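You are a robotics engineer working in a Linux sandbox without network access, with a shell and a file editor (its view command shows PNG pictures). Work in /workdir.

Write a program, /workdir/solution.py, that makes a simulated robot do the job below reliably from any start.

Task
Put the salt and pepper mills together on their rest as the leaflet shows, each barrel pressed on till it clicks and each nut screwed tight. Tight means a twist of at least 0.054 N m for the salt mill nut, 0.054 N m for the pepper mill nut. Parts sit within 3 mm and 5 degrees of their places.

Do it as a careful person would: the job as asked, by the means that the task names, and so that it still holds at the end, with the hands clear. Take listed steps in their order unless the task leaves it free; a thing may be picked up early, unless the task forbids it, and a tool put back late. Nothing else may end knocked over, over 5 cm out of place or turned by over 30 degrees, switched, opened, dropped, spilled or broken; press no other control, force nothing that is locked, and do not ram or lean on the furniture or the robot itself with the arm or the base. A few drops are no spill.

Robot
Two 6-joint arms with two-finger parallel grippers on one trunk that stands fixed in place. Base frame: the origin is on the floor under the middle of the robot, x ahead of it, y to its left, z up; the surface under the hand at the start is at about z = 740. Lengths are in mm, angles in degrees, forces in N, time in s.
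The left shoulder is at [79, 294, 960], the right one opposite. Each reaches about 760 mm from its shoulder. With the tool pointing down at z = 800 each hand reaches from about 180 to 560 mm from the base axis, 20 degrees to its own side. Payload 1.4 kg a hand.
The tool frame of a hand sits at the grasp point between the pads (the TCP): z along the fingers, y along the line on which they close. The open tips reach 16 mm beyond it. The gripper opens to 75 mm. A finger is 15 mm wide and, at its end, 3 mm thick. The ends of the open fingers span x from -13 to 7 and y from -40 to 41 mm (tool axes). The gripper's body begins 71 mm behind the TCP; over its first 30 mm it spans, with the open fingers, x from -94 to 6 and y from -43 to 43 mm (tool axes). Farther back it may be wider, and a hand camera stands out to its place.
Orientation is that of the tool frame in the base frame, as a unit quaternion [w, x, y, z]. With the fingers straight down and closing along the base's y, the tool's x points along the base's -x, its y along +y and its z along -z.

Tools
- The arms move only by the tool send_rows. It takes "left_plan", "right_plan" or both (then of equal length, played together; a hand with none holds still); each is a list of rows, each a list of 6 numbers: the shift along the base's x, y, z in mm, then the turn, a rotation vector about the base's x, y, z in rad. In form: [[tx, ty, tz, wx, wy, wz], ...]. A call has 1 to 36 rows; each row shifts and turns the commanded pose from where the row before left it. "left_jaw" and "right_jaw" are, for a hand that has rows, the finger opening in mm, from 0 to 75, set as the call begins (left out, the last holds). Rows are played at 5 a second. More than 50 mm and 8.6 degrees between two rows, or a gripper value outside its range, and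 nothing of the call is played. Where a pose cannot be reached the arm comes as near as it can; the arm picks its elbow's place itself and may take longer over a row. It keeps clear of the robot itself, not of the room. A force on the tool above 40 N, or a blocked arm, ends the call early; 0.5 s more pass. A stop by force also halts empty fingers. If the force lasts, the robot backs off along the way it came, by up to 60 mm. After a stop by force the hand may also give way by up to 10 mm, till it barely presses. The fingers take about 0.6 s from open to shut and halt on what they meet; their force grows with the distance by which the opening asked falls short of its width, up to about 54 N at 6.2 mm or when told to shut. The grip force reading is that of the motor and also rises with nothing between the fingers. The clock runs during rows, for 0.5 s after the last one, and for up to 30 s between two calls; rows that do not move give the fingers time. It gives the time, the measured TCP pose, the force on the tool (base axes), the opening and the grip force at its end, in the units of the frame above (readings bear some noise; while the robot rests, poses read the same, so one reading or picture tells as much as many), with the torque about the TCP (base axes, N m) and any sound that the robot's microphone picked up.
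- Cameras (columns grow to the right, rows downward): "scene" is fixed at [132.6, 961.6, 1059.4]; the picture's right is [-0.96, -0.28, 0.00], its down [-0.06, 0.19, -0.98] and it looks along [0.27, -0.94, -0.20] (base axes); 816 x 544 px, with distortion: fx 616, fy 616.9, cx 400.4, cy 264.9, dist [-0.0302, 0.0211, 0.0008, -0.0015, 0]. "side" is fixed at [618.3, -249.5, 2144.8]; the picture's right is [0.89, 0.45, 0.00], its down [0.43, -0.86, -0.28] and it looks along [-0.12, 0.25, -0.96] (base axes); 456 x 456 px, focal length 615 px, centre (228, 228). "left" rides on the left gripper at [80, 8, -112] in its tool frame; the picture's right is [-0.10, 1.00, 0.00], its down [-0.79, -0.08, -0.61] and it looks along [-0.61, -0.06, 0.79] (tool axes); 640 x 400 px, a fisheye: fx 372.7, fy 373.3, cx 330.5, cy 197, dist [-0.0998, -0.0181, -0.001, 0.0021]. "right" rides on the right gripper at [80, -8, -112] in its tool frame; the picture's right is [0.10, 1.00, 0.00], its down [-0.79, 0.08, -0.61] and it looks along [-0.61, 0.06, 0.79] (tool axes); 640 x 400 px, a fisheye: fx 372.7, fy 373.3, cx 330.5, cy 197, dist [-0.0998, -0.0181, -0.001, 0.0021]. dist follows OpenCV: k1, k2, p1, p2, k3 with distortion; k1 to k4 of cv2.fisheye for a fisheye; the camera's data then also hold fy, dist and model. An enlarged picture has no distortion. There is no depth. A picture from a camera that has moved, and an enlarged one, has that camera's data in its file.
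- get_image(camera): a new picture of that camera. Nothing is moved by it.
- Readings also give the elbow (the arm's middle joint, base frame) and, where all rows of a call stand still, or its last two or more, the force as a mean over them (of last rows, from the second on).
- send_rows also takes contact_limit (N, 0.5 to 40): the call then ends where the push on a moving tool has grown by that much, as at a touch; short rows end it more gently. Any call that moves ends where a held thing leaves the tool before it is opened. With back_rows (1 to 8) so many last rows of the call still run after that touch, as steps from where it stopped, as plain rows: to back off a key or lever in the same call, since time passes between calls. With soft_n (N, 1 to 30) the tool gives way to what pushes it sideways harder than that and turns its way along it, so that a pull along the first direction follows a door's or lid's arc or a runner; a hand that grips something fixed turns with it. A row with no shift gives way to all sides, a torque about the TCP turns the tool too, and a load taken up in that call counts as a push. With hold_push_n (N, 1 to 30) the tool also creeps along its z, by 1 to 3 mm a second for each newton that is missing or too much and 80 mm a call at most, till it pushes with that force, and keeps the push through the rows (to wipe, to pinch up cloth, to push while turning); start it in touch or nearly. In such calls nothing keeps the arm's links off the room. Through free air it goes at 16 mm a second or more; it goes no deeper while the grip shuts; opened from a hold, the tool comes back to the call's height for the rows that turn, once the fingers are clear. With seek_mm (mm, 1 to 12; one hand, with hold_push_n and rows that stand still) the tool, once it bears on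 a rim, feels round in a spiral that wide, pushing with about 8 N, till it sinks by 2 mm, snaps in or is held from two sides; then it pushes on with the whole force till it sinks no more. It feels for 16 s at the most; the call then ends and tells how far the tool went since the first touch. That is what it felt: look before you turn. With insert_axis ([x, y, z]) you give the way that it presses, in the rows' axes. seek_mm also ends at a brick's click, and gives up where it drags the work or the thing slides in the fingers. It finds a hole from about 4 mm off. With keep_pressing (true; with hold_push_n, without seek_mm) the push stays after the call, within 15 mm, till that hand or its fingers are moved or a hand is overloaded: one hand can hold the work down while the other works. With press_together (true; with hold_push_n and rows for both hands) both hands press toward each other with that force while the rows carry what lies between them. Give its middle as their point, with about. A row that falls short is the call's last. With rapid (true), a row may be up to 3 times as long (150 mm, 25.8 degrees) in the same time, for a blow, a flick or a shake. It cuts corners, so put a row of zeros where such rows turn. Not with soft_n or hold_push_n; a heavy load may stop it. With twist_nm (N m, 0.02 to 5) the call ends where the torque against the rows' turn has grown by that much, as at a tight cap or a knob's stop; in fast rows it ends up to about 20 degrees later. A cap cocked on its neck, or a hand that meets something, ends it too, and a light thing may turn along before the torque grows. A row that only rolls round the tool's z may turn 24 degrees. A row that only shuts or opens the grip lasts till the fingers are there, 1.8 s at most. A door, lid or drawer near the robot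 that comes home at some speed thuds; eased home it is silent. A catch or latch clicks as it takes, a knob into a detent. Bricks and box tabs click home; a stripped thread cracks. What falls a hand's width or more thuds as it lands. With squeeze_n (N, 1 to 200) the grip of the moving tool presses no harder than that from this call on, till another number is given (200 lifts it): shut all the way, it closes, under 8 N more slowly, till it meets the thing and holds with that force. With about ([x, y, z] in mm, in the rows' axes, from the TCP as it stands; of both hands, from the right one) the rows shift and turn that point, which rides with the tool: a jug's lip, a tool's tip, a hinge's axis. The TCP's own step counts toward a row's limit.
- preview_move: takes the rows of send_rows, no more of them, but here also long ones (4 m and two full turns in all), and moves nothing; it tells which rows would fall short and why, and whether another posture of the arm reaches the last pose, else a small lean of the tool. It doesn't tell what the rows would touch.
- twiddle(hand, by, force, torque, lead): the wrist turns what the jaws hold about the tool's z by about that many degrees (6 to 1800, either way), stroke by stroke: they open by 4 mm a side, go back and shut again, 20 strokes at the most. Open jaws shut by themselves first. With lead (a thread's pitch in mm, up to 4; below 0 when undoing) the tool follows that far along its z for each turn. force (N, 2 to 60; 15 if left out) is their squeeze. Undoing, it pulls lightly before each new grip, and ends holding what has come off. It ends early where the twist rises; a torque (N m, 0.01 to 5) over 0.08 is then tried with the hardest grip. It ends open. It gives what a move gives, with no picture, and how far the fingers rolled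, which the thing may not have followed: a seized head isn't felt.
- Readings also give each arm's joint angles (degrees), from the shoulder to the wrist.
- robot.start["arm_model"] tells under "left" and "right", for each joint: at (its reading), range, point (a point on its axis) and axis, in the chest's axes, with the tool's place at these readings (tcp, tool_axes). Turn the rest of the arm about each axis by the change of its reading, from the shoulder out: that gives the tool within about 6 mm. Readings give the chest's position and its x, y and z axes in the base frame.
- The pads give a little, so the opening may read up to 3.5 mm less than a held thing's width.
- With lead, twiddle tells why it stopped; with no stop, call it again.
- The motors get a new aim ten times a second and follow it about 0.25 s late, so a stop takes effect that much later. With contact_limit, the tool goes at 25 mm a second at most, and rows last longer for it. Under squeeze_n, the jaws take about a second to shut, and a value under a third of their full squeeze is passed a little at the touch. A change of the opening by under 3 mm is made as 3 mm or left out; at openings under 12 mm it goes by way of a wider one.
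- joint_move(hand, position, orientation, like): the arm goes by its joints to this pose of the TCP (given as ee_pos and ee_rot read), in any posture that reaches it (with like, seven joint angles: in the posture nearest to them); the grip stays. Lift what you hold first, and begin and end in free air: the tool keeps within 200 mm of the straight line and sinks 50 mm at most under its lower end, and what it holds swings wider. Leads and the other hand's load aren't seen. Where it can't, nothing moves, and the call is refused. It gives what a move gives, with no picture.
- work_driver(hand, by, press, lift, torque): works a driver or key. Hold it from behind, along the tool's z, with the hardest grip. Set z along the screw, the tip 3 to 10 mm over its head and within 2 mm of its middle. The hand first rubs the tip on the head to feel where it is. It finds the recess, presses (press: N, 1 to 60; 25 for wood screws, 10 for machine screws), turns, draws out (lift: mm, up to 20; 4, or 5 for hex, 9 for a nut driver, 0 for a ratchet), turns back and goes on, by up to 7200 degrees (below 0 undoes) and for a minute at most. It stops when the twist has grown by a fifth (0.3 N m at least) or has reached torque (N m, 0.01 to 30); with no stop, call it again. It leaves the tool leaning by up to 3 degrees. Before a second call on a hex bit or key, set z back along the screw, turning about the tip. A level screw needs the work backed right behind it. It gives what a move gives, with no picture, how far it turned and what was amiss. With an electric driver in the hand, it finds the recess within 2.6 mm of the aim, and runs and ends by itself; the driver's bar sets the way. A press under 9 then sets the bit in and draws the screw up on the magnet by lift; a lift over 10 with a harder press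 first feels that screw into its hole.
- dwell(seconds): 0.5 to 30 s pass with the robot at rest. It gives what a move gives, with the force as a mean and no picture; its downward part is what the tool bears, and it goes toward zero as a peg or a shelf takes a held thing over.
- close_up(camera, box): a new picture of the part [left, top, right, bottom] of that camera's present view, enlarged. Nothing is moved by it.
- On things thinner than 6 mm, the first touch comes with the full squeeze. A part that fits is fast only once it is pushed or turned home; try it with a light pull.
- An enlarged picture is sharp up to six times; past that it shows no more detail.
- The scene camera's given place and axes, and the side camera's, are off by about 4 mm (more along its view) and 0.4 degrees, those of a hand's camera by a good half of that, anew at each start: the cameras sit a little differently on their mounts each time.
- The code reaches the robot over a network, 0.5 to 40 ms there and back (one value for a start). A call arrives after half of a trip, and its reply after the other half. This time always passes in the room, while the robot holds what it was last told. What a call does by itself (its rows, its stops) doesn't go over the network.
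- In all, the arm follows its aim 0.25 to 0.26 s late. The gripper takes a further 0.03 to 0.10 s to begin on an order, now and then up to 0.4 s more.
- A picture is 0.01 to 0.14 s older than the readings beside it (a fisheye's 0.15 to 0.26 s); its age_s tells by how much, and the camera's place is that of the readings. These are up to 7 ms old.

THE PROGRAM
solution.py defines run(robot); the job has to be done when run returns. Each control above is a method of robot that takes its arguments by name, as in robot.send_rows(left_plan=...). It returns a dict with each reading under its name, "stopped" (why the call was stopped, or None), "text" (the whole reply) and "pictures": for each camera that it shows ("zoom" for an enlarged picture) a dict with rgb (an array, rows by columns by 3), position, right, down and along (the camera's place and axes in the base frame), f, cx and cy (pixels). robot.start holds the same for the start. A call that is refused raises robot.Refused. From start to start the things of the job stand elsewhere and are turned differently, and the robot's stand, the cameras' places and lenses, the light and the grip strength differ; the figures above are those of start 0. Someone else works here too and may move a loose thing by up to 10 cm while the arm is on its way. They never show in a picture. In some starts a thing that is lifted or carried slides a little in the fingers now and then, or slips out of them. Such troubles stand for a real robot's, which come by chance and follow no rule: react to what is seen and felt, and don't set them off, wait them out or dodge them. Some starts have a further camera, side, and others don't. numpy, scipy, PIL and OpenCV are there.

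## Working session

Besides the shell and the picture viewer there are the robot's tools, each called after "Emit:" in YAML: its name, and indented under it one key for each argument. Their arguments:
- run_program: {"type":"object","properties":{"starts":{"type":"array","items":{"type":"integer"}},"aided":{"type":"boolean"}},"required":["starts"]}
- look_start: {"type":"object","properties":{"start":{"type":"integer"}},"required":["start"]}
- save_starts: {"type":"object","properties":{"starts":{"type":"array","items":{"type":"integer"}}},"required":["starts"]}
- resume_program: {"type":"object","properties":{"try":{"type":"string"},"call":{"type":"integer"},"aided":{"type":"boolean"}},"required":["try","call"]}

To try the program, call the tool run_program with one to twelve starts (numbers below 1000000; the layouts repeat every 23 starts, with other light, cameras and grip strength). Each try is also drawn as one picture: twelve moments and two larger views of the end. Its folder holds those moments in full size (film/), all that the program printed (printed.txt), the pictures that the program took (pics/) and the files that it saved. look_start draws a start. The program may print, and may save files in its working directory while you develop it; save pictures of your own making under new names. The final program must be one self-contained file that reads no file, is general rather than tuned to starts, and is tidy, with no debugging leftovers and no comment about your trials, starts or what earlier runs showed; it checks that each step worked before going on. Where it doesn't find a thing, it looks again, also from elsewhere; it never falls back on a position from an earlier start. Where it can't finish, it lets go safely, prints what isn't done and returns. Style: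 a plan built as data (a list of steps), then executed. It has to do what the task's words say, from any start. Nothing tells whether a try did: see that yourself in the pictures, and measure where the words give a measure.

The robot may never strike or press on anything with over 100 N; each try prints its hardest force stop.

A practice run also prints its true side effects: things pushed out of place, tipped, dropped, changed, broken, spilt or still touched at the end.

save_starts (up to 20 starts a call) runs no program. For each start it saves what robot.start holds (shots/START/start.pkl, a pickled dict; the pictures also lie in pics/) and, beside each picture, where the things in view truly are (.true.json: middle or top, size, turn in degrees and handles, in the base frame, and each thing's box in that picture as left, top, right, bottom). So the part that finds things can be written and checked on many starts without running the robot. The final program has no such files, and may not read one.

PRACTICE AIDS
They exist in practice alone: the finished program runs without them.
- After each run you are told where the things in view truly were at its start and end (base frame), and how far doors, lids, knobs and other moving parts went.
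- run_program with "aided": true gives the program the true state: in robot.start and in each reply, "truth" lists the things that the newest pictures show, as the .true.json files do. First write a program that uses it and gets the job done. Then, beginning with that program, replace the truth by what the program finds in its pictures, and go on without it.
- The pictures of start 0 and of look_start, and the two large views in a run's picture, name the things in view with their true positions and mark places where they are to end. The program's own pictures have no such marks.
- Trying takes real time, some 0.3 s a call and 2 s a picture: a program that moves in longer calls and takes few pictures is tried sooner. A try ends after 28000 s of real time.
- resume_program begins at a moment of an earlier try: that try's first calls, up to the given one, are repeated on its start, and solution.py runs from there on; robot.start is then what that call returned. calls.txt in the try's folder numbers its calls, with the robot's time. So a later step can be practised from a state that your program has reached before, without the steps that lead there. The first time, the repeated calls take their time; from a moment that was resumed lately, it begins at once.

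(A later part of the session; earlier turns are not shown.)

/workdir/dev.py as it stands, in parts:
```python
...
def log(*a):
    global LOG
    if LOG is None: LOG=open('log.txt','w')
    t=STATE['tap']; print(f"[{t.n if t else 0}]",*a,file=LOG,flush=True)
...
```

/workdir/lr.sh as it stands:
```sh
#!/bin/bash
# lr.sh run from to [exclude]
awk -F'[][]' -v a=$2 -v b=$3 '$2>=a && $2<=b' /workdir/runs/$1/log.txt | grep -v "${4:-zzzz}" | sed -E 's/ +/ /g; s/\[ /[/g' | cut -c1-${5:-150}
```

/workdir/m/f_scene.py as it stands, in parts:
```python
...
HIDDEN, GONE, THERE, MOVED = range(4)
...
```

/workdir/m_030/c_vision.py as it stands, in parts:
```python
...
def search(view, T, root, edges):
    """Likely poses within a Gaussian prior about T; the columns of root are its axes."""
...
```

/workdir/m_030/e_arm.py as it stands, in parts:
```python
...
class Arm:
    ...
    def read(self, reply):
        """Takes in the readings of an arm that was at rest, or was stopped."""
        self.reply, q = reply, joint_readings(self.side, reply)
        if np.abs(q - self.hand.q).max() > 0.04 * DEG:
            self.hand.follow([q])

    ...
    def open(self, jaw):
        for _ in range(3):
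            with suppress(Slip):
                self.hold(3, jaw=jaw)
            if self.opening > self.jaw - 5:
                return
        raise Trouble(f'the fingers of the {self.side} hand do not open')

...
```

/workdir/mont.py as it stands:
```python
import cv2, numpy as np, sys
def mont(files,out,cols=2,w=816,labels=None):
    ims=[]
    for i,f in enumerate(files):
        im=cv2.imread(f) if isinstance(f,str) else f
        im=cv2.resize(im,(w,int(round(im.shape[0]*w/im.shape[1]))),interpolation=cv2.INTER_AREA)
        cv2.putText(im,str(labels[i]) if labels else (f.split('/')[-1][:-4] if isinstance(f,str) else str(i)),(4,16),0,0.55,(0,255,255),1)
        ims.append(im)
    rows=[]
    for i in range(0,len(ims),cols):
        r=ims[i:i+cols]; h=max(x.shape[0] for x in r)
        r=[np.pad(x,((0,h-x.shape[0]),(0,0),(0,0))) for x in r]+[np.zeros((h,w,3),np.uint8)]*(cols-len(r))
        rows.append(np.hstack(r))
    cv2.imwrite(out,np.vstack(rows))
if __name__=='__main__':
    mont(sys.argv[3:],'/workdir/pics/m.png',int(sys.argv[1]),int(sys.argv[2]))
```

```bash
cd /workdir && ./lr.sh 030_start115 1 226 "key \|lower\|inspect" 150 | grep "rest\|=====\|PLAN\|grip\|SEATED\|WATCH\|foot\|finger"; sed -n 1,182p m/d_belief.py
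```

```text
[2] v1 r see fingers 0.72 s10 n158 d[0.7 3.6 -5.7 -0.1 -0.1] 
[4] v2 l see fingers 0.83 s4 n158 d[-0.8 -0.6 -3. -0.3 0.4] 
[14] v3 r see rest 0.78 s3 n384 d[-0.2 -0.2 -6.1 -1.4 1.3] 
[14] ===== 1 calibrate the arms clock 28 real 32 cpu 3
[16] v4 r see rest 0.74 s6 n522 d[2.7 2.4 4.2 0.2 -0.6] 
[18] v5 r see rest 0.74 s3 n510 d[-1.4 -0.1 0.3 0.2 0.3] 
[20] v6 r see rest 0.80 s1 n507 d[-1.3 -0.4 -0.9 -0.2 0.2] 
[21] v7 r see fingers 0.75 s6 n158 d[0. -0.4 -0.2 -0.2 0.3] 
[24] v8 l see rest 0.82 s3 n511 d[3.7 -0.1 4.9 -1.1 -2. ] 
[26] v9 l see rest 0.78 s1 n506 d[1. 0.2 0.8 0.1 -0. ] 
[28] v10 l see rest 0.76 s3 n505 d[-0.5 -0.3 0.8 0.2 -0. ] 
[29] v11 l see fingers 0.79 s2 n158 d[-0. -0. 0.1 0. 0.3] 
[29] ===== 2 find the parts clock 58 real 75 cpu 5
[31] v12 l see rest 0.84 s3 n411 d[0. 2.3 -0.4 0.3 0.1] 
[48] v24 l see foot 0.60 s0 n391 d[-0.1 0. -0.6 0.1 0.3] 
[50] v25 l see foot 0.45 s2 n615 d[1.6 0. -1.4 0.1 0. ] 
[55] v29 l see foot 0.45 s2 n585 d[0.7 0.2 -1.3 -0.1 0.1] 
[58] v31 l see foot 0.43 s4 n350 d[-0.2 0.6 -0.4 0. 0. ] 
[61] v32 r see rest 0.79 s6 n369 d[0.2 0.1 1.1 0.2 0.2] 
[71] v40 r see foot 0.75 s1 n573 d[0. -0.1 0.4 -0.3 -0. ] 
[73] v41 r see foot 0.70 s3 n352 d[-1.2 2. 1.3 -0.1 -0. ] 
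[75] v42 r see foot 0.59 s2 n582 d[-0.2 1.8 1. -0.1 0. ] 
[78] v44 r see foot 0.59 s1 n583 d[0.6 0.1 0.6 -0.3 -0.1] 
[80] v45 r see foot 0.55 s1 n431 d[0.8 0.4 -0.6 -0.1 -0.2] 
[82] ===== 3 fit the salt mill's foot clock 144 real 317 cpu 43
[82] PLAN foot at [578.3 -267. 754.1] right pitch 18 bearing 290 pick 0.0 total 0.1
[84] v46 r see foot 0.75 s1 n575 d[0.3 0.7 -0.7 -0.1 0.1] 
[86] v47 r see foot 0.78 s0 n536 d[0.2 0.1 -0.2 -0.2 0.1] 
[92] grip foot 52.6 off [-0.1 0.2 2.2] force [0.1 -0. 1.1] pads on part [0.8 0.1 15.5]
[95] v48 r see foot 0.76 s0 n486 d[0.2 -0.1 -0.2 -0.1 0.1] 
[97] v49 r see rest 0.75 s4 n285 d[-0.4 0.7 -0.7 -0. 0.3] 
[97] WATCH cost 1.4 dist 350 from vertical 61 own 44 apart 100
[100] v50 r see foot 0.73 s0 n472 d[-0. -0.1 0. -0.1 0. ] 
[100] v51 l see foot 0.68 s0 n339 d[0.8 0.3 -0.9 0.1 -0.1] 
[100] v52 r see rest 0.71 s3 n119 d[-0.5 -1.4 0. 0.5 -0.1] MOVED
[100] v53 l see rest 0.61 s19 n183 d[-0.5 2.1 1.1 -0.1 0.1] 
[120] v54 l see rest 0.73 s6 n180 d[-0. 1. 0.7 -0.2 0.2] 
[120] v55 r see rest 0.77 s11 n163 d[0.4 1.1 -0.2 -0.3 0.1] 
[120] v56 l see foot 0.68 s2 n412 d[-0.2 -0.6 0.3 -0.4 0.1] 
[120] v57 r see foot 0.67 s3 n448 d[-0.4 -0.6 0.2 -0.3 -0. ] 
[120] SEATED salt foot [-0.3 -0.5 0.3] tilt 0.2 TRUE 
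[120] ===== 4 fit the pepper mill's foot clock 193 real 399 cpu 48
[120] PLAN foot at [569.5 402.2 754. ] left pitch 18 bearing 10 pick 0.0 total 0.4
[123] v58 l see foot 0.53 s1 n562 d[-1. 0.3 -0.4 0.3 -0. ] 
[125] v59 l see foot 0.51 s1 n539 d[-0.4 0.1 -0.1 0.2 -0.1] 
[128] grip foot 53.4 off [1.1 1. 2.2] force [0.3 0.1 0.1] pads on part [-0.7 0.8 15.1]
[131] v60 l see foot 0.57 s2 n477 d[1.2 0.4 0.1 0.2 -0.5] 
[134] v61 l see rest 0.77 s1 n220 d[0.5 -0.3 -0.3 -0. 0. ] 
[134] WATCH cost 1.7 dist 350 from vertical 61 own 44 apart 103
[137] v62 l see foot 0.56 s1 n477 d[-0.1 -0.4 -0.2 -0.4 -0.1] 
[137] v63 r see foot 0.66 s0 n397 d[-0. -0.4 -0.6 0. -0.1] 
[137] v64 l see rest 0.70 s5 n102 d[0.1 -0.1 -0.3 0.3 0.3] 
[137] v65 r see rest 0.73 s11 n215 d[-0.3 -2.9 0.7 -0.4 0.1] 
[160] v66 r see rest 0.81 s4 n181 d[0.3 -1.2 0.6 -0.1 -0.1] 
[160] v67 l see rest 0.78 s6 n112 d[-0.2 0. -0.4 -0.4 0. ] 
[160] v68 r see foot 0.61 s3 n409 d[-0.7 1.7 -0.6 -0.1 0. ] 
[160] v69 l see foot 0.57 s6 n456 d[0.5 -0.3 0.2 -0.3 0. ] 
[160] SEATED pepper foot [-0.4 0.1 0.2] tilt 0.2 TRUE 
[160] ===== 5 fit the salt mill's shaft clock 251 real 500 cpu 53
[160] PLAN shaft at [588. -166.1 828.2] right pitch 30 bearing 180 pick 0.2 total 0.3
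[174] grip shaft 5.3 off [2.7 -0.1 1.8] force [0.3 0. 0.1] pads on part [0.1 1.4 69.1]
[178] WATCH cost 0.9 dist 350 from vertical 61 own 42 apart 83
[181] v73 r see rest 0.76 s3 n108 d[-0.5 0.8 -0.5 -0. 0.2] 
[181] v74 l see rest 0.75 s1 n143 d[-0.6 0.8 -0.1 0. -0.1] 
[181] v77 r see foot 0.67 s3 n387 d[-0.6 -0.7 0.8 -0.3 -0. ] 
[181] v78 l see foot 0.68 s1 n425 d[0.4 -0.4 -0.3 -0.1 -0.1] 
[184] v79 r see rest 0.78 s8 n106 d[-0.6 0.5 0.1 -0.2 -0.2] 
[184] v80 l see rest 0.72 s1 n150 d[-0. 0.2 0.1 -0. -0. ] 
[184] v83 r see foot 0.65 s2 n392 d[-0.3 -0.6 0.7 -0.1 0. ] 
[184] v84 l see foot 0.65 s3 n421 d[0.4 -0.3 -0.2 -0.1 -0.1] 
[208] v85 l see rest 0.73 s3 n160 d[0.5 -0.4 -0.4 -0.2 -0.1] 
[208] v86 r see rest 0.83 s6 n191 d[-0.3 0.3 0.3 -0. -0.3] 
[208] SEATED salt shaft [0.7 -0.2 2.7] tilt 0.6 TRUE 
[208] PLAN shaft at [404.5 11.1 831.2] left pitch 24 bearing 90 pick 0.0 total 0.0
[211] v89 l see rest 0.92 s6 n112 d[-1.6 0.1 0.4 -0.1 -0. ] 
[213] v90 l see rest 0.87 s1 n152 d[0. -0.2 -0.1 -0.1 -0.1] 
[216] grip shaft 5.3 off [1.2 0.2 0.8] force [0.4 -0.3 0.3] pads on part [0.7 -0.3 70.8]
[219] v91 l see rest 0.91 s4 n119 d[0.5 -0.4 -0.2 -0.4 0. ] 
[220] WATCH cost 0.9 dist 300 from vertical 69 own 38 apart 82
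[223] v92 l see rest 0.89 s3 n88 d[-0.1 0. -0.3 -0.3 0.1] 
[223] v93 r see rest 0.89 s11 n99 d[4.2 4.9 -3.8 0.3 1.2] MOVED
[223] v96 l see foot 0.13 s1 n414 d[-0.1 -0.8 -0. -0.3 -0.1] 
[223] v97 r see foot 0.51 s7 n393 d[-2.7 -2.1 1.4 -0.1 -1.3] MOVED
[223] v98 l see foot 0.17 s0 n414 d[0.1 -0. -0.1 0.2 -0.2] 
[226] v99 l see rest 0.86 s4 n107 d[-2.5 -4.7 -0.6 -0.4 -0.1] MOVED
[226] v100 r see rest 0.76 s5 n149 d[3.6 6.6 -0.8 0.3 0.1] MOVED
[226] v103 l see foot 0.67 s20 n430 d[-2.3 -6. 0.7 0.2 0.8] MOVED
[226] v104 r see foot 0.62 s5 n399 d[-1. -0.7 1.5 -0.4 -0.3] 
from c_vision import *


# ---------------------------------------------------------------- what is believed about arms and things

def spread(x, y, z, roll_deg, pitch_deg, yaw_deg):
    """The covariance of a twist with these standard deviations."""
    return np.diag(np.square([x, y, z, roll_deg * DEG, pitch_deg * DEG, yaw_deg * DEG]))


def turned(T, covariance):
    """A twist's covariance, taken from the frame T to the frame that T is given in."""
    return adjoint(T) @ covariance @ adjoint(T).T


class Belief:
    """A Kalman filter over the errors of the arms, the cameras and the things' poses."""

    def __init__(self):
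        self.covariance = np.zeros((0, 0))
        self.members = []

    def enrol(self, member, covariance):
        first = len(self.covariance)
        self.covariance = block_diag(self.covariance, covariance)
        self.members.append(member)
        return slice(first, len(self.covariance))

    def rows(self, columns):
        return np.eye(len(self.covariance))[columns]

    def replace(self, columns, rows, noise=0.0):
        """The errors in these columns become rows @ (all errors), plus noise."""
        self.covariance[columns] = rows @ self.covariance
        self.covariance[:, columns] = self.covariance @ rows.T
        self.covariance[columns, columns] += noise

    def update(self, H, information, pull):
        """Takes in a measurement of H @ (all errors), given in information form."""
        PH = self.covariance @ H.T
        gain = PH @ np.linalg.inv(np.eye(len(H)) + information @ H @ PH)
        P = self.covariance - gain @ information @ PH.T
        self.covariance = (P + P.T) / 2
        change = gain @ pull
        for member in self.members:
            member.correct(change[member.columns])


class Frame:
    """A pose on a parent frame (None is the room), known up to a small twist in its own axes."""

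    def __init__(self, belief, parent, local, covariance):
        self.belief, self.parent, self.local = belief, parent, local
        self.columns = belief.enrol(self, covariance)

    @property
    def pose(self):
        return self.parent.pose @ self.local if self.parent else self.local

    def sensitivity(self):
        """The twist of this frame that each of the filter's errors causes."""
        own = self.belief.rows(self.columns)
        return own + adjoint(inverse(self.local)) @ self.parent.sensitivity() if self.parent else own

    def seen_from(self, other):
        """The pose in the other frame, and its sensitivity."""
        if other is None:
            return self.pose, self.sensitivity()
        T = inverse(other.pose) @ self.pose
        return T, self.sensitivity() - adjoint(inverse(T)) @ other.sensitivity()

    def correct(self, twist):
        self.local = self.local @ from_twist(twist)

    def reset(self, parent, local, covariance):
        self.parent, self.local = parent, local
        self.belief.replace(self.columns, 0 * self.belief.rows(self.columns), covariance)

    def hang_on(self, parent):
        self.local, rows = self.seen_from(parent)
        self.parent = parent
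        self.belief.replace(self.columns, rows)

    def loosen(self, covariance):
        self.belief.covariance[self.columns, self.columns] += covariance

    def confine(self, other, point, axis, value, deviation):
        """Takes in that a point of this frame has the given coordinate in the other frame."""
        T, rows = self.seen_from(other)
        along = T[axis, :3]
        miss = value - along @ point - T[axis, 3]
        self.belief.update(np.r_[along, np.cross(point, along)][None] @ rows, np.eye(1) / deviation ** 2, [miss / deviation ** 2])


class Hand:
    """Where a hand truly is, given its joint readings.

    The errors are a twist of the arm's stand and, for each joint, an offset, a flex for each N m of load,
    a play, and a drift that takes up the remainder and changes as the arm moves.
    """
    parent = None
    USUAL = np.array([[0, 0, -3, 0, -0.4, 0], [0] * 6, [0, 0.03, 0.05, 0.45, 1, 0.5], [0.13, 0, 0, 0, 0, 0], [0] * 6])
    UNSURE = np.array([[9, 6, 4, 0.5, 0.5, 0.6], [0.3, 0.5, 0.5, 1.7, 1.7, 2.5], [0.01, 0.04, 0.05, 0.3, 0.4, 0.5],
                       [0.05, 0.02, 0.02, 0.03, 0.05, 0.05], [0.07, 0.04, 0.05, 0.12, 0.12, 0.15]])
    UNITS = np.where(np.arange(30).reshape(5, 6) < 3, 1, DEG)

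    def __init__(self, belief, side, q):
        self.belief, self.side, self.q = belief, side, q
        self.errors, self.slack = self.USUAL * self.UNITS, np.zeros(6)
        self.columns = belief.enrol(self, np.diag((self.UNSURE * self.UNITS).ravel() ** 2))
        self.pose = self.at(q)

    def correct(self, change):
        self.errors = self.errors + change.reshape(5, 6)
        self.pose = self.at(self.q)

    def stand(self):
        pivot = shift(*shoulder(self.side))
        return pivot @ from_twist(self.errors[0]) @ inverse(pivot)

    def causes(self, q):
        return np.array([np.ones(6), gravity_torques(self.side, q), -self.slack, np.ones(6)])

    def bend(self, q):
        return (self.errors[1:] * self.causes(q)).sum(0)

    def at(self, q):
        return self.stand() @ forward(self.side, q + self.bend(q))

    def readings_for(self, T):
        """The joint readings at which the hand truly has each pose, and the room that they leave."""
        true, room = joints_for(self.side, inverse(self.stand()) @ T)
        q = true - self.bend(true if true.ndim == 1 else self.q)
        return q, np.minimum(room, np.minimum(q - JOINT_LOW, JOINT_HIGH - q).min(-1))

    def sensitivity(self):
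        twists = joint_twists(self.side, self.q + self.bend(self.q))
        blocks = [adjoint(shift(*shoulder(self.side)))] + [twists * cause for cause in self.causes(self.q)]
        return adjoint(inverse(self.pose) @ self.stand()) @ np.hstack(blocks) @ self.belief.rows(self.columns)

    def follow(self, path):
        """Takes in that the joints went along this path."""
        start = self.q
        for q in path:
            self.slack, self.q = np.clip(self.slack + (q - self.q) / (0.13 * DEG), -1, 1), q
        kept = np.exp(-0.01 - np.linalg.norm(self.q - start) / (25 * DEG))
        self.errors[4] *= kept
        self.drift(kept, 1 - kept ** 2)
        self.pose = self.at(self.q)

    def drift(self, kept, added):
        """Keeps a part of the drift's error, and adds so many times its usual variance."""
        columns = slice(self.columns.stop - 6, self.columns.stop)
        self.belief.replace(columns, kept * self.belief.rows(columns), added * np.diag((self.UNSURE[4] * DEG) ** 2))


def camera_mount(side):
    m = SIDES[side]
    return shift(79.5, -7.9 * m, -112.5) @ spin(2, -0.1 * m) @ spin(1, -37.7 * DEG) @ spin(2, np.pi / 2)


def joint_readings(side, reply):
    """The joint angles, sharpened by the pose that is read beside them."""
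    q = np.delete(reply[f'{side}_joint angles'], 2) * DEG
    rotation = Rotation.from_quat(np.roll(reply[f'{side}_ee_rot'], -1)).as_matrix()
    miss = step_between(forward(side, q), pose(reply[f'{side}_ee_pos'], rotation))
    weights = np.repeat([1 / 0.12, 1 / 0.0008], 3)
    system = np.r_[jacobian(side, q) * weights[:, None], np.eye(6) / 0.0006]
    return q + np.linalg.lstsq(system, np.r_[miss * weights, np.zeros(6)], rcond=None)[0]


def step_between(A, B):
    """The shift and the turn from A to B, in base axes."""
    return np.r_[B[:3, 3] - A[:3, 3], Rotation.from_matrix(B[:3, :3] @ A[:3, :3].T).as_rotvec()]


def model_error(T, points):
    """How far a fit to these edge samples can be off because the shape is not exact."""
    centre = points.mean(0)
    size = max(4.0, np.sqrt(((points - centre) ** 2).sum(1).mean()))
    depth = (inverse(T)[:3, 3] - centre) * 0.08 / size
    return turned(shift(*centre), block_diag(0.1 ** 2 * np.eye(3) + np.outer(depth, depth), (0.15 / size) ** 2 * np.eye(3)))
```

```bash
cd /workdir && python3 mont.py 4 400 runs/030_start115/v/0{92,93,94,95,96,97,98,99}.jpg runs/030_start115/v/10{0,1,3,4}.jpg && ./lr.sh 030_start115 184 226 "key " 150
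```

```text
[184] v79 r see rest 0.78 s8 n106 d[-0.6 0.5 0.1 -0.2 -0.2] 
[184] v80 l see rest 0.72 s1 n150 d[-0. 0.2 0.1 -0. -0. ] 
[184] v81 r see shaft 0.60 s1 n122 d[0.1 0. -0.3 -0.4 0.2] 
[184] v82 l see shaft 0.67 s8 n162 d[0.4 0.5 0.5 0.5 -0.9] 
[184] v83 r see foot 0.65 s2 n392 d[-0.3 -0.6 0.7 -0.1 0. ] 
[184] v84 l see foot 0.65 s3 n421 d[0.4 -0.3 -0.2 -0.1 -0.1] 
[184] line_up miss [1.1 -0.3 1.4] turn [0.2 -0.1 0.1]
[185] lower 45.7 p0 miss [0.1 -0.2 -0.9] F [-2.1 -1.3 -0.6]
[186] lower 40.7 p0 miss [-0.1 0.5 0.7] F [-1.2 -0.7 -0.7]
[187] lower 35.7 p0 miss [0.7 0.4 0.7] F [0.8 -0.6 0. ]
[188] lower 30.7 p0 miss [-0.4 -0.2 0.9] F [-0.2 0.6 0.4]
[189] lower 25.7 p0 miss [-0.9 2.2 0.4] F [2.3 1. 0.2]
[190] lower 20.7 p0 miss [-2.1 0.3 0.3] F [0.4 0.3 -0.3]
[191] lower 18.2 p0 miss [-0.3 0.4 0.1] F [0.2 -0.9 -0.2]
[192] lower 15.7 p0 miss [0.4 0.2 0.2] F [-1.2 0.3 -0.4]
[193] lower 13.2 p0 miss [-0.1 -1.1 -1.3] F [-1.2 -2.6 -0.6]
[194] lower 10.4 p0 miss [0. -1.4 -1.3] F [0.1 -0.5 -0.2]
[195] lower 7.6 p0 miss [0.9 -0.9 -0.2] F [-0.4 -0.3 -1.5]
[196] lower 5.1 p0 miss [1.1 -0.5 0.2] F [0.6 0.5 -0.7]
[197] lower 2.6 p0 miss [1. -0.1 1.5] F [-2.5 -1.4 0.7]
[198] lower 0.1 p0 miss [0.8 0.2 3.3] F [-0.1 0.5 -0.6]
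[199] lower -2.4 p0 miss [1.4 0.7 3.8] F [-0.9 0.2 3.2]
[200] lower -4.9 p0 miss [1.7 0.8 6.1] F [-3.2 -2.4 4.4]
[201] lower -2.3 p1 miss [1.7 0.5 3.6] F [-0.4 -0.9 4. ]
[202] lower -2.2 p2 miss [1.7 0.7 3.1] F [-1.7 -1.2 5. ]
[203] lower -2.6 p3 miss [1.7 0.5 3.4] F [-0.4 0.1 5.2]
[203] met 0.7987911995512604
[208] v85 l see rest 0.73 s3 n160 d[0.5 -0.4 -0.4 -0.2 -0.1] 
[208] v86 r see rest 0.83 s6 n191 d[-0.3 0.3 0.3 -0. -0.3] 
[208] v87 l see shaft 0.66 s9 n144 d[2.3 -1.2 1.2 0.5 0.3] MOVED
[208] v88 r see shaft 0.65 s1 n365 d[-0.2 0.3 0.4 -0.4 -0.2] 
[208] SEATED salt shaft [0.7 -0.2 2.7] tilt 0.6 TRUE 
[208] PLAN shaft at [404.5 11.1 831.2] left pitch 24 bearing 90 pick 0.0 total 0.0
[211] v89 l see rest 0.92 s6 n112 d[-1.6 0.1 0.4 -0.1 -0. ] 
[211] v89 l see shaft 0.57 s6 n398 d[0.2 0.3 0.1 0.4 -0.3] 
[213] v90 l see rest 0.87 s1 n152 d[0. -0.2 -0.1 -0.1 -0.1] 
[213] v90 l see shaft 0.68 s6 n377 d[-0. -0. -0.1 0.1 -0. ] 
[216] grip shaft 5.3 off [1.2 0.2 0.8] force [0.4 -0.3 0.3] pads on part [0.7 -0.3 70.8]
[219] v91 l see rest 0.91 s4 n119 d[0.5 -0.4 -0.2 -0.4 0. ] 
[219] v91 l see shaft 0.80 s4 n142 d[-0.4 0.5 0.1 0.1 0.2] 
[219] place 0.01336086868781217 True [403. 10.9 756. ]
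[220] WATCH cost 0.9 dist 300 from vertical 69 own 38 apart 82
[223] v92 l see rest 0.89 s3 n88 d[-0.1 0. -0.3 -0.3 0.1] 
[223] v93 r see rest 0.89 s11 n99 d[4.2 4.9 -3.8 0.3 1.2] MOVED
[223] v94 l see shaft 0.68 s3 n148 d[-0.2 0.3 -0. 0.2 0.1] 
[223] v95 r see shaft 0.79 s4 n167 d[3.2 -2.3 3.2 -0.9 -0.9] MOVED
[223] v96 l see shaft 0.68 s25 n154 d[-2.9 2.6 -2.9 0.5 0.5] 
[223] v96 l see foot 0.13 s1 n414 d[-0.1 -0.8 -0. -0.3 -0.1] 
[223] v97 r see foot 0.51 s7 n393 d[-2.7 -2.1 1.4 -0.1 -1.3] MOVED
[223] v98 l see foot 0.17 s0 n414 d[0.1 -0. -0.1 0.2 -0.2] 
[223] line_up miss [-3.7 -5.7 9. ] turn [-0.4 -0.5 0.5]
[226] v99 l see rest 0.86 s4 n107 d[-2.5 -4.7 -0.6 -0.4 -0.1] MOVED
[226] v100 r see rest 0.76 s5 n149 d[3.6 6.6 -0.8 0.3 0.1] MOVED
[226] v101 l see shaft 0.69 s4 n159 d[0.1 -0.2 -0.5 0.1 0.3] 
[226] v102 r see shaft 0.78 s6 n171 d[-0.4 -1. 0.4 -0.1 -0.3] 
[226] v103 l see foot 0.67 s20 n430 d[-2.3 -6. 0.7 0.2 0.8] MOVED
[226] v104 r see foot 0.62 s5 n399 d[-1. -0.7 1.5 -0.4 -0.3] 
[226] line_up miss [-1.8 2.8 -0.5] turn [0.5 0.3 0.2]
```

View /workdir/pics/m.png

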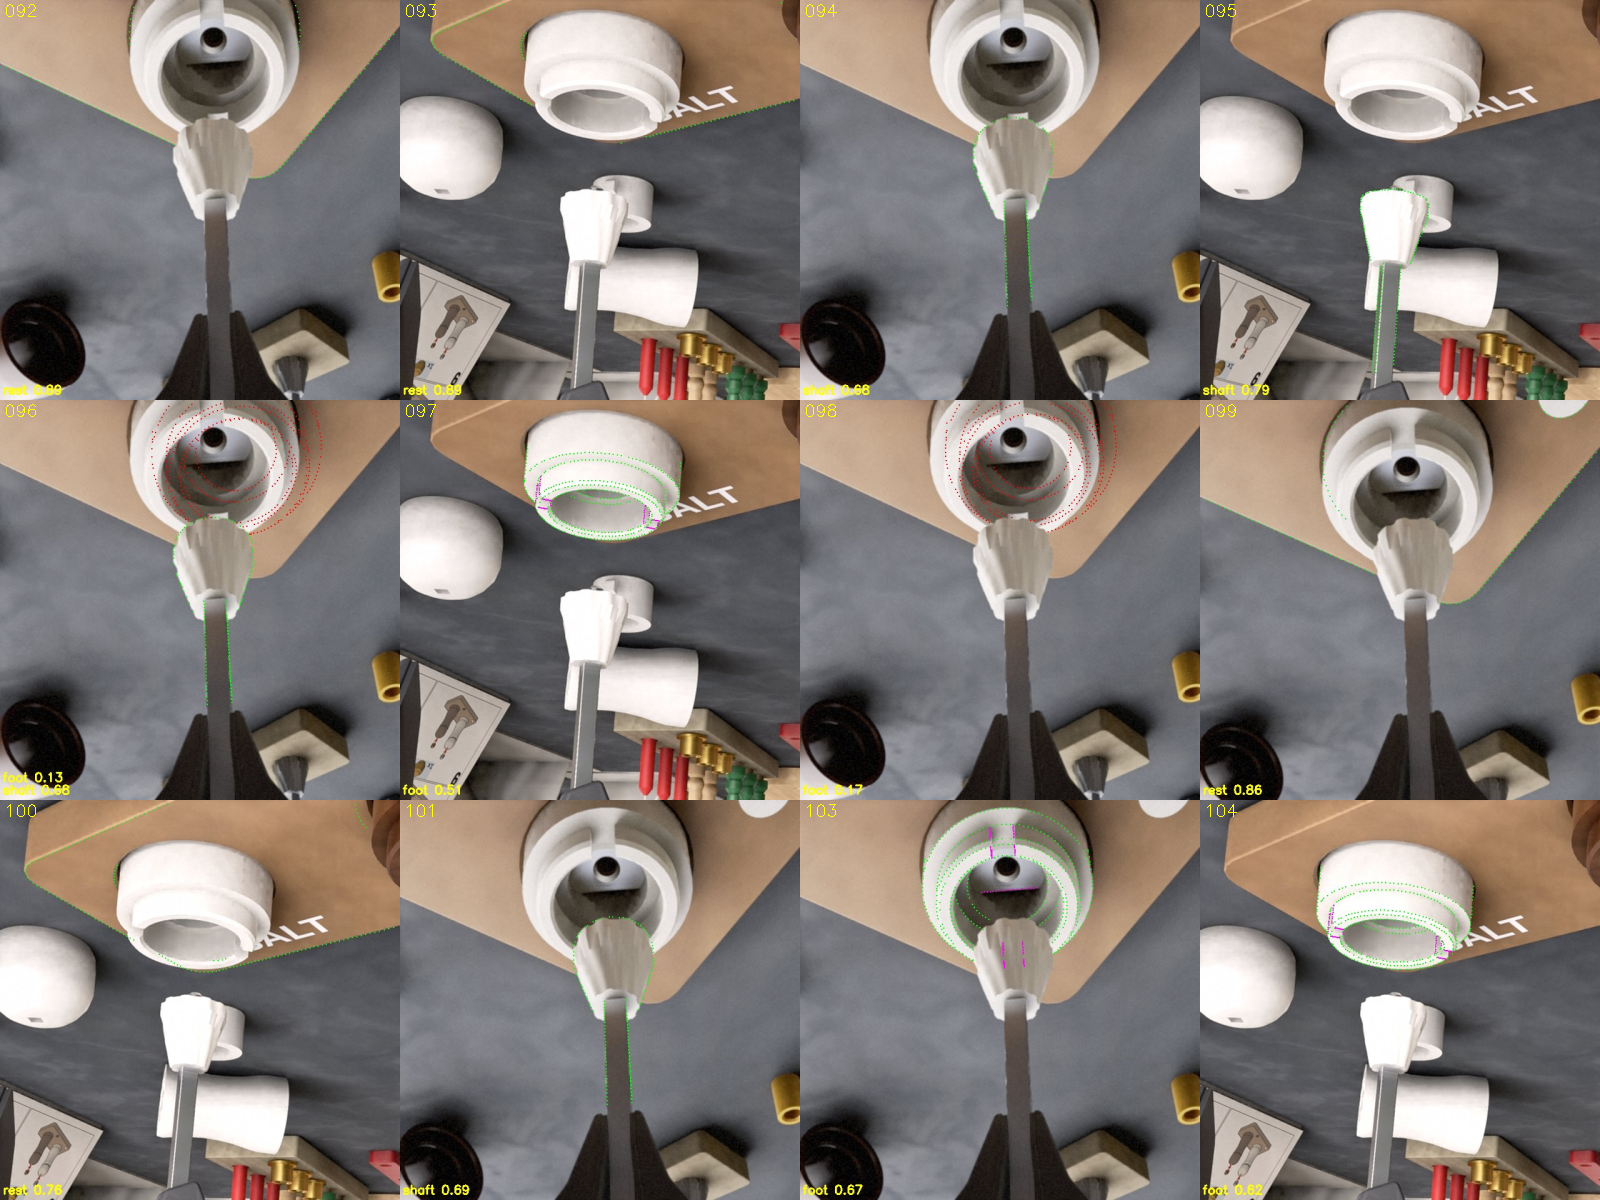

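```bash
cd /workdir && cat > /tmp/t.py <<'E'
import re,glob,numpy as np
out=[]
for f in sorted(glob.glob('runs/030_start*/log.txt')):
    L=open(f).read().splitlines()
    holder=None
    for i,l in enumerate(L):
        m=re.search(r'PLAN .*\] (left|right)',l)
        if m: holder=m.group(1)[0]
        if 'WATCH' in l:
            for k in L[i+1:i+8]:
                m=re.search(r'\[\s*(\d+)\] v\d+ (l|r) see\s+(\w+)\s+([\d.]+) s\s*(\d+) n\s*(\d+) d\[([^\]]*)\]( MOVED)?',k)
                if m and m.group(2)!=holder:
                    d=np.array(m.group(7).split(),float)
                    out.append((np.linalg.norm(d[:3]),f[14:17],m.group(1),m.group(2),m.group(3),m.group(4),m.group(5),m.group(6),m.group(7),m.group(8) or ''))
                    break
print(len(out), np.percentile([o[0] for o in out],[50,75,90,95,99]))
for o in sorted(out,reverse=True)[:25]: print(o)
print()
from collections import Counter
c=Counter()
for f in sorted(glob.glob('runs/030_start*/log.txt')):
    for l in open(f):
        m=re.search(r'\[\s*(\d+)\] v\d+ (l|r) see\s+(\w+)\s+([\d.]+) s\s*(\d+) n\s*(\d+) d\[([^\]]*)\]( MOVED)?',l)
        if m:
            c[m.group(3),bool(m.group(8))]+=1
            if m.group(3)=='rest' and m.group(8) and np.linalg.norm(np.array(m.group(7).split(),float)[:3])>3: print(f[14:17],re.sub(' +',' ',l.strip()))
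print(sorted(c.items()))
E
python3 - < /tmp/t.py
```

```text
185 [1.79164729 2.41039416 3.09867896 3.7543397  5.1038369 ]
(np.float64(7.489325737341113), '115', '223', 'r', 'rest', '0.89', '11', '99', ' 4.2  4.9 -3.8  0.3  1.2', ' MOVED')
(np.float64(6.232976816898969), '115', '474', 'r', 'rest', '0.92', '7', '90', ' 3.7  4.6 -2.   0.3  1.1', ' MOVED')
(np.float64(4.888762624632126), '118', '353', 'r', 'rest', '0.76', '6', '124', ' 1.5 -4.6 -0.7 -0.5 -0.1', '')
(np.float64(4.338202392696772), '134', '912', 'r', 'nut', '0.56', '2', '68', ' 0.8  3.3 -2.7 -0.4 -0. ', '')
(np.float64(4.215447781671599), '115', '551', 'l', 'rest', '0.85', '3', '132', '-0.2  4.2  0.3  0.3  0.1', '')
(np.float64(4.173727350941841), '120', '102', 'r', 'foot', '0.74', '3', '213', ' 0.3 -3.8 -1.7 -0.2  0. ', '')
(np.float64(4.075536774462966), '133', '357', 'r', 'sleeve', '0.76', '3', '101', '-2.9 -2.8 -0.6 -0.4  0.1', '')
(np.float64(4.069397989875161), '137', '101', 'r', 'foot', '0.71', '5', '202', '-3.4 -2.  -1.   0.5  0. ', '')
(np.float64(3.89486841883009), '118', '260', 'l', 'rest', '0.78', '9', '150', '-3.2  2.2 -0.3 -0.2  0.3', '')
(np.float64(3.769615364994153), '119', '1228', 'l', 'nut', '0.60', '3', '69', '-2.7  2.6  0.4 -1.6 -0.4', '')
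(np.float64(3.6932370625238775), '117', '531', 'l', 'sleeve', '0.81', '6', '122', ' 2.   3.  -0.8  1.3 -1.9', '')
(np.float64(3.6891733491393435), '123', '1257', 'r', 'nut', '0.63', '1', '40', ' 0.6  3.4 -1.3  0.5 -0.5', '')
(np.float64(3.5369478367654787), '120', '409', 'r', 'sleeve', '0.85', '2', '94', '-1.9 -2.9 -0.7 -0.2  0.1', '')
(np.float64(3.511409973215888), '115', '1046', 'r', 'nut', '0.60', '1', '54', '-0.4  3.1 -1.6  0.4 -0. ', '')
(np.float64(3.4942810419312296), '119', '317', 'r', 'rest', '0.78', '2', '148', '-2.5 -1.4 -2.  -0.3  0.4', '')
(np.float64(3.4365680554879168), '115', '342', 'l', 'rest', '0.88', '4', '82', ' 1.1 -2.4 -2.2 -0.2  0. ', ' MOVED')
(np.float64(3.433656942677879), '128', '378', 'r', 'rest', '0.73', '3', '72', '-0.7 -3.1 -1.3 -0.3  0.1', '')
(np.float64(3.215587038162705), '134', '105', 'r', 'foot', '0.72', '1', '237', '-1.2 -2.3 -1.9 -0.   0. ', '')
(np.float64(3.1368774282716245), '124', '983', 'r', 'nut', '0.36', '2', '42', ' 1.   2.2 -2.  -1.  -2.3', '')
(np.float64(3.0413812651491097), '123', '741', 'l', 'collar', '0.54', '2', '173', ' 0.5  3.  -0.  -0.2  0. ', '')
(np.float64(3.0166206257996713), '123', '459', 'r', 'sleeve', '0.87', '1', '59', '-0.3 -3.   0.1  0.2  0.2', '')
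(np.float64(2.989983277545211), '118', '1307', 'r', 'nut', '0.65', '4', '84', '-1.3 -2.5 -1.   1.6  0.4', '')
(np.float64(2.9631064780058107), '133', '745', 'r', 'head', '0.80', '2', '96', '-0.9 -2.6 -1.1 -2.7 -2.5', ' MOVED')
(np.float64(2.9597297173897483), '118', '208', 'l', 'rest', '0.72', '1', '239', '-1.4  2.6 -0.2 -0.3  0.2', ' MOVED')
(np.float64(2.9427877939124323), '134', '371', 'r', 'sleeve', '0.85', '1', '67', ' 0.1 -2.4 -1.7  0.3  0.1', '')

115 [223] v93 r see rest 0.89 s11 n99 d[ 4.2 4.9 -3.8 0.3 1.2] MOVED
115 [226] v99 l see rest 0.86 s4 n107 d[-2.5 -4.7 -0.6 -0.4 -0.1] MOVED
115 [226] v100 r see rest 0.76 s5 n149 d[ 3.6 6.6 -0.8 0.3 0.1] MOVED
115 [229] v105 l see rest 0.95 s4 n93 d[-2.1 -4.3 -0.2 -0.5 -0.2] MOVED
115 [229] v106 r see rest 0.76 s3 n149 d[ 2.9 5. -0.5 0.3 0.1] MOVED
115 [275] v119 l see rest 0.91 s10 n351 d[-3.5 -5.1 1.3 0.1 -0.5] MOVED
115 [342] v139 l see rest 0.88 s4 n82 d[ 1.1 -2.4 -2.2 -0.2 0. ] MOVED
115 [474] v174 r see rest 0.92 s7 n90 d[ 3.7 4.6 -2. 0.3 1.1] MOVED
115 [551] v188 r see rest 0.81 s4 n147 d[-0.8 -4.2 1.5 0.2 -0.3] MOVED
115 [572] v195 r see rest 0.92 s11 n121 d[-1.6 4.9 -0.9 0.4 -0.2] MOVED
115 [774] v261 r see rest 0.70 s4 n136 d[ 3.1 -2. 1.2 0.2 -0.1] MOVED
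119 [363] v148 l see rest 0.88 s6 n90 d[-2.6 0.9 1.2 0.3 0.3] MOVED
120 [325] v141 l see rest 0.77 s5 n78 d[-7.2 10.4 0.9 -0.1 -0.4] MOVED
120 [361] v148 r see rest 0.79 s2 n207 d[ 3.8 -7.6 0. 0.1 -0.3] MOVED
133 [10] v4 r see rest 0.87 s18 n522 d[-3.3 1.1 -3.7 1.3 1.2] MOVED
[(('barrel', False), 471), (('barrel', True), 21), (('collar', False), 375), (('collar', True), 8), (('fingers', False), 48), (('foot', False), 501), (('foot', True), 24), (('head', False), 1274), (('head', True), 45), (('holder', False), 61), (('holder', True), 5), (('nut', False), 1251), (('nut', True), 4), (('rest', False), 917), (('rest', True), 29), (('ring', False), 313), (('ring', True), 10), (('shaft', False), 632), (('shaft', True), 85), (('sleeve', False), 302), (('sleeve', True), 7)]
```

```bash
cd /workdir && ./lr.sh 030_start120 168 250 "key " 120; echo; ./lr.sh 030_start118 285 320 "key " 120
```

```text
[171] grip shaft 5.4 off [3.7 -0.9 2.9] REGRIP force [1. 0.4 -0.2] pads on part [-0.9 1.3 67.5]
[173] PLAN shaft at [593.8 -108.3 827.8] right pitch 36 bearing 180 pick 0.5 total 1.2
[176] v83 r see shaft 0.72 s20 n384 d[0.3 -0.3 -0.8 0. 0.6] MOVED
[178] v84 r see shaft 0.73 s7 n399 d[-0.2 -0.3 -0.2 -0. -0.1] 
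[184] grip shaft 5.1 off [1.6 0.4 2.7] force [0.5 0.4 0.1] pads on part [0.4 -0.3 68.9]
[187] v85 r see shaft 0.74 s6 n160 d[-3.8 -0. 2.2 -0.5 1.9] MOVED
[187] place 0.3527275465431123 True [489.2 131.2 755.9]
[188] WATCH cost 0.8 dist 300 from vertical 69 own 46 apart 80
[191] v86 l see rest 0.71 s5 n156 d[-0.8 1.4 -0.6 0.3 -0. ] 
[191] v87 r see shaft 0.67 s1 n155 d[0. -0.1 0.1 -0.4 -0.1] 
[191] v88 l see shaft 0.66 s3 n158 d[2. 2.3 0.7 3.7 -4.1] MOVED
[191] v89 r see shaft 0.54 s4 n162 d[0.1 0.7 -0.9 0.1 0.7] 
[191] v89 r see foot 0.55 s3 n188 d[-2. -0.8 -0.4 0.1 -0.3] MOVED
[191] v90 l see foot 0.64 s2 n374 d[1.1 0.8 1.2 -0.3 0.1] MOVED
[191] v91 r see foot 0.47 s25 n182 d[-1.4 -1. -0.8 0.5 1. ] 
[191] line_up miss [-0.3 -0.2 6.8] turn [2.9 -3.5 0. ]
[196] v92 l see rest 0.75 s6 n189 d[0.3 -0.4 0.1 -0.1 -0.2] 
[196] v93 r see shaft 0.65 s12 n168 d[0. -0.6 -0.6 -1.1 0.5] 
[196] v94 l see shaft 0.68 s10 n132 d[-1.9 1. 1.6 -0.4 0.4] 
[196] v95 r see foot 0.68 s2 n219 d[-0.8 0.6 0.6 -0.1 -0.2] 
[196] v96 l see foot 0.62 s5 n387 d[-0.1 0.7 0.5 -0.1 -0.2] 
[196] line_up miss [-1.1 0. -0.2] turn [-0.6 0.3 0.5]
[197] lower 44.1 p0 miss [-0.8 0.8 -4.7] F [-0.3 -0.5 0. ]
[198] lower 35.5 p0 miss [-3.6 -3. -9.3] F [1.4 1.2 -1. ]
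[199] lower 22.1 p0 miss [0.5 -0. -7. ] F [3. 3.3 0.7]
[200] lower 13.6 p0 miss [1.4 0.6 -1.7] F [2.3 1.4 0.3]
[201] lower 10.4 p0 miss [2.3 1.3 1.3] F [2.5 2.5 1.8]
[202] lower 7.9 p0 miss [3.1 1.5 2.8] F [-1.3 -1.7 0. ]
[203] lower 5.4 p0 miss [4.3 2.6 5.7] F [0. 0.2 1.7]
[204] lower 7.5 p1 miss [3.3 1.7 2.9] F [-2.5 -2.5 -0.1]
[205] lower 6.9 p2 miss [3.2 1.8 3.2] F [0.1 -0.7 2.2]
[206] lower 6.7 p3 miss [3.3 1.6 3. ] F [1.2 1.4 5.8]
[207] wiggle 9.7 -> 10.2 [0. 0.1 2.8]
[208] wiggle 9.7 -> 11.2 [2.7 4.1 3.2]
[209] wiggle 9.7 -> 10.7 [0.6 0.1 2.9]
[209] TROUBLE the shaft is held up 11 mm above its seat
[213] v97 r see shaft 0.67 s2 n162 d[0.1 -0.2 -0.2 -0.5 0.1] 
[213] place 2.7915456344759226 True [489.2 131.2 756. ]
[215] WATCH cost 1.5 dist 350 from vertical 61 own 43 apart 88
[219] v98 l see rest 0.81 s2 n306 d[-0.3 0.3 -1.4 0.2 0.2] 
[219] v99 r see shaft 0.64 s4 n165 d[0.2 0.1 -0.5 -0.4 0.3] 
[219] v100 l see shaft 0.65 s3 n159 d[0.7 1.1 1.3 0.1 -0.3] 
[219] v101 r see foot 0.56 s1 n202 d[-0.2 0.3 0.6 0.2 -0.3] 
[219] v102 l see foot 0.66 s2 n399 d[0.1 0.8 0.4 -0. -0.2] 
[219] line_up miss [1. -0.4 6.6] turn [0.1 0. -0.1]
[220] lower 50.9 p0 miss [-1.5 -3.3 -7.5] F [1.3 0.7 -0.8]
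[221] lower 39.4 p0 miss [-0.9 -3.3 -7.8] F [4. 3.5 -0.5]
[222] lower 27.6 p0 miss [-0.7 -1.6 -6.8] F [1.8 1.1 0.1]
[223] lower 19.3 p0 miss [1.5 1.8 -0.5] F [-4.4 -3.2 -1.2]
[224] lower 19.3 p0 miss [-0.6 0.3 -2.5] F [-4.3 -5.5 -1. ]
[225] lower 15.4 p0 miss [0.5 2.5 1.6] F [-3.5 -3.2 -0.4]
[226] lower 15.4 p0 miss [-1.6 -0.1 -5.3] F [1.6 1.7 -0.1]
[227] lower 8.5 p0 miss [-1.6 -0.2 -4.8] F [1.4 0.8 0. ]
[228] lower 2.2 p0 miss [-0.8 0.4 -0.9] F [-1.3 0.1 3.1]
[229] lower -0.3 p0 miss [-0.9 0.1 1.3] F [0.1 0.2 2.9]
[230] lower -2.8 p0 miss [-0.8 0.3 3.8] F [1. 1.1 3.2]
[231] lower -2.5 p1 miss [-1. 0.2 3.3] F [-2.2 -0.7 1. ]
[232] lower -2.7 p2 miss [-0.9 0.2 3.8] F [1.6 1.5 4.5]
[233] lower -2.5 p3 miss [-1.5 0.1 2.5] F [-2.7 -1.3 4.5]
[233] met 0.052697651531047995
[238] v103 l see rest 0.83 s0 n331 d[0.1 -0.1 -0.1 -0. 0. ] 
[238] v104 r see rest 0.88 s7 n92 d[-1.2 0.2 -1.6 0.2 0. ] 
[238] v105 l see shaft 0.80 s11 n142 d[-0.1 0.1 1.9 -0.3 -0.4] 
[238] v106 r see shaft 0.65 s11 n385 d[-0.2 1.2 -0. -0.6 0.4] 
[238] SEATED salt shaft [0.6 0.7 2. ] tilt 0.6 TRUE 
[238] ===== 6 fit the pepper mill's shaft clock 363 real 669 cpu 63
[238] PLAN shaft at [590. -44. 828.5] right pitch 36 bearing 270 pick 0.4 total 0.6
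[241] v107 r see shaft 0.75 s12 n377 d[0.4 1.2 0.5 -1.9 1.9] MOVED
[243] v108 r see shaft 0.71 s17 n406 d[0.6 0.1 -0.5 0.4 -0. ] 
[247] grip shaft 5.1 off [0.9 0.3 2.3] force [0.8 0.1 0.2] pads on part [0.6 -0.5 69.6]
[250] v109 r see shaft 0.78 s16 n169 d[-1.9 -1. 0.1 -1. 0.4] 
[250] place 0.23181895154211948 True [487.8 31.2 756. ]

[286] v124 l see rest 0.72 s2 n209 d[0.2 -0.1 0.1 0.1 -0.1] 
[286] v125 r see rest 0.94 s5 n141 d[-0.3 -0.1 0.8 0.1 0.1] 
[286] v126 l see shaft 0.69 s11 n144 d[1.1 -0.9 1.2 -0.1 -0. ] 
[286] v127 r see shaft 0.66 s5 n371 d[-0.3 0.9 0.3 0.1 0. ] 
[286] SEATED pepper shaft [-0.4 0.9 1.9] tilt 0.2 TRUE 
[286] ===== 7 fit the salt mill's ring clock 429 real 729 cpu 76
[286] PLAN ring at [314.5 207. 751. ] left pitch -18 bearing 190 pick 0.2 total 1.6
[289] v128 l see ring 0.82 s4 n183 d[-0.1 -1.2 0.4 -0. 0.1] 
[291] v129 l see ring 0.84 s1 n180 d[0.1 -0.2 0. 0.3 0.1] 
[294] grip ring 33.0 off [0.9 -0.4 -1. ] force [0.1 -0.1 0.4] pads on part [-0.6 0.4 21.8]
[296] v130 l see ring 0.77 s0 n161 d[-0. -0.1 0.3 0. 0.2] 
[296] place 1.0726111037178478 True [349.3 -44.1 773.2]
[298] v131 l see rest 0.87 s2 n186 d[0.7 0.1 0.8 -0.1 -0.1] 
[298] v131 l see ring 0.67 s1 n166 d[-0. -0.2 0.4 -0.3 0.1] 
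[298] v131 l see shaft 0.35 s3 n232 d[0.1 0.4 -0.1 0.4 0.2] 
[298] line_up miss [0.1 6. 0.8] turn [0.6 0.3 0.7]
[300] v132 l see rest 0.87 s6 n205 d[-0.8 0. -0.4 -0.1 0.2] 
[300] v132 l see ring 0.66 s0 n164 d[-0. -0.1 0.3 -0.2 0. ] 
[300] v132 l see shaft 0.11 s0 n184 d[-0.1 -0.2 -0.1 -0.1 0. ] 
[301] v133 l see rest 0.82 s2 n135 d[-0.1 -0. -0.7 -0. -0. ] 
[301] v133 l see shaft 0.10 s1 n186 d[0. -0.3 0. -0.1 -0.1] 
[302] v134 l see rest 0.83 s1 n135 d[-0. 0. -0.5 0. -0. ] 
[302] v134 l see shaft 0.43 s7 n395 d[0.7 -0.5 -1.7 3.6 -4. ] MOVED
[302] TROUBLE the shaft is not where it should be
[302] ===== 5 fit the salt mill's shaft clock 460 real 776 cpu 79
[305] v135 l see ring 0.74 s0 n161 d[-0. -0. 0.2 -0.1 -0.1] 
[307] lower 11.1 p0 miss [-1.1 2. -0.9] F [-1.7 0.2 -0.2]
[308] lower 11.1 p0 miss [-0.6 1. -0.5] F [-0.5 0.4 -0.9]
[309] lower 8.6 p0 miss [-0.4 0.5 -0.7] F [1.7 -0.3 -0.6]
[310] lower 6.1 p0 miss [0.3 0.7 0.9] F [-0.1 0.4 -0.3]
[311] lower 3.6 p0 miss [0.5 0.9 0.4] F [-0.4 0.4 -0.1]
[312] lower 1.1 p0 miss [1. 0.4 0.1] F [0. -0.4 0.6]
[313] lower -1.4 p0 miss [0.7 -0.2 0.9] F [-0.3 0.3 2.4]
[314] lower -3.9 p0 miss [0.8 -0.1 3.1] F [0.3 -0.5 3.7]
[315] lower -6.4 p0 miss [0.7 -0.2 5.5] F [0.5 1. 2.9]
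[316] lower -4.3 p1 miss [0.7 -0.3 3.4] F [-0.7 0.2 3. ]
[317] lower -4.4 p2 miss [1. -0.2 3.3] F [1.9 -1.3 7. ]
```

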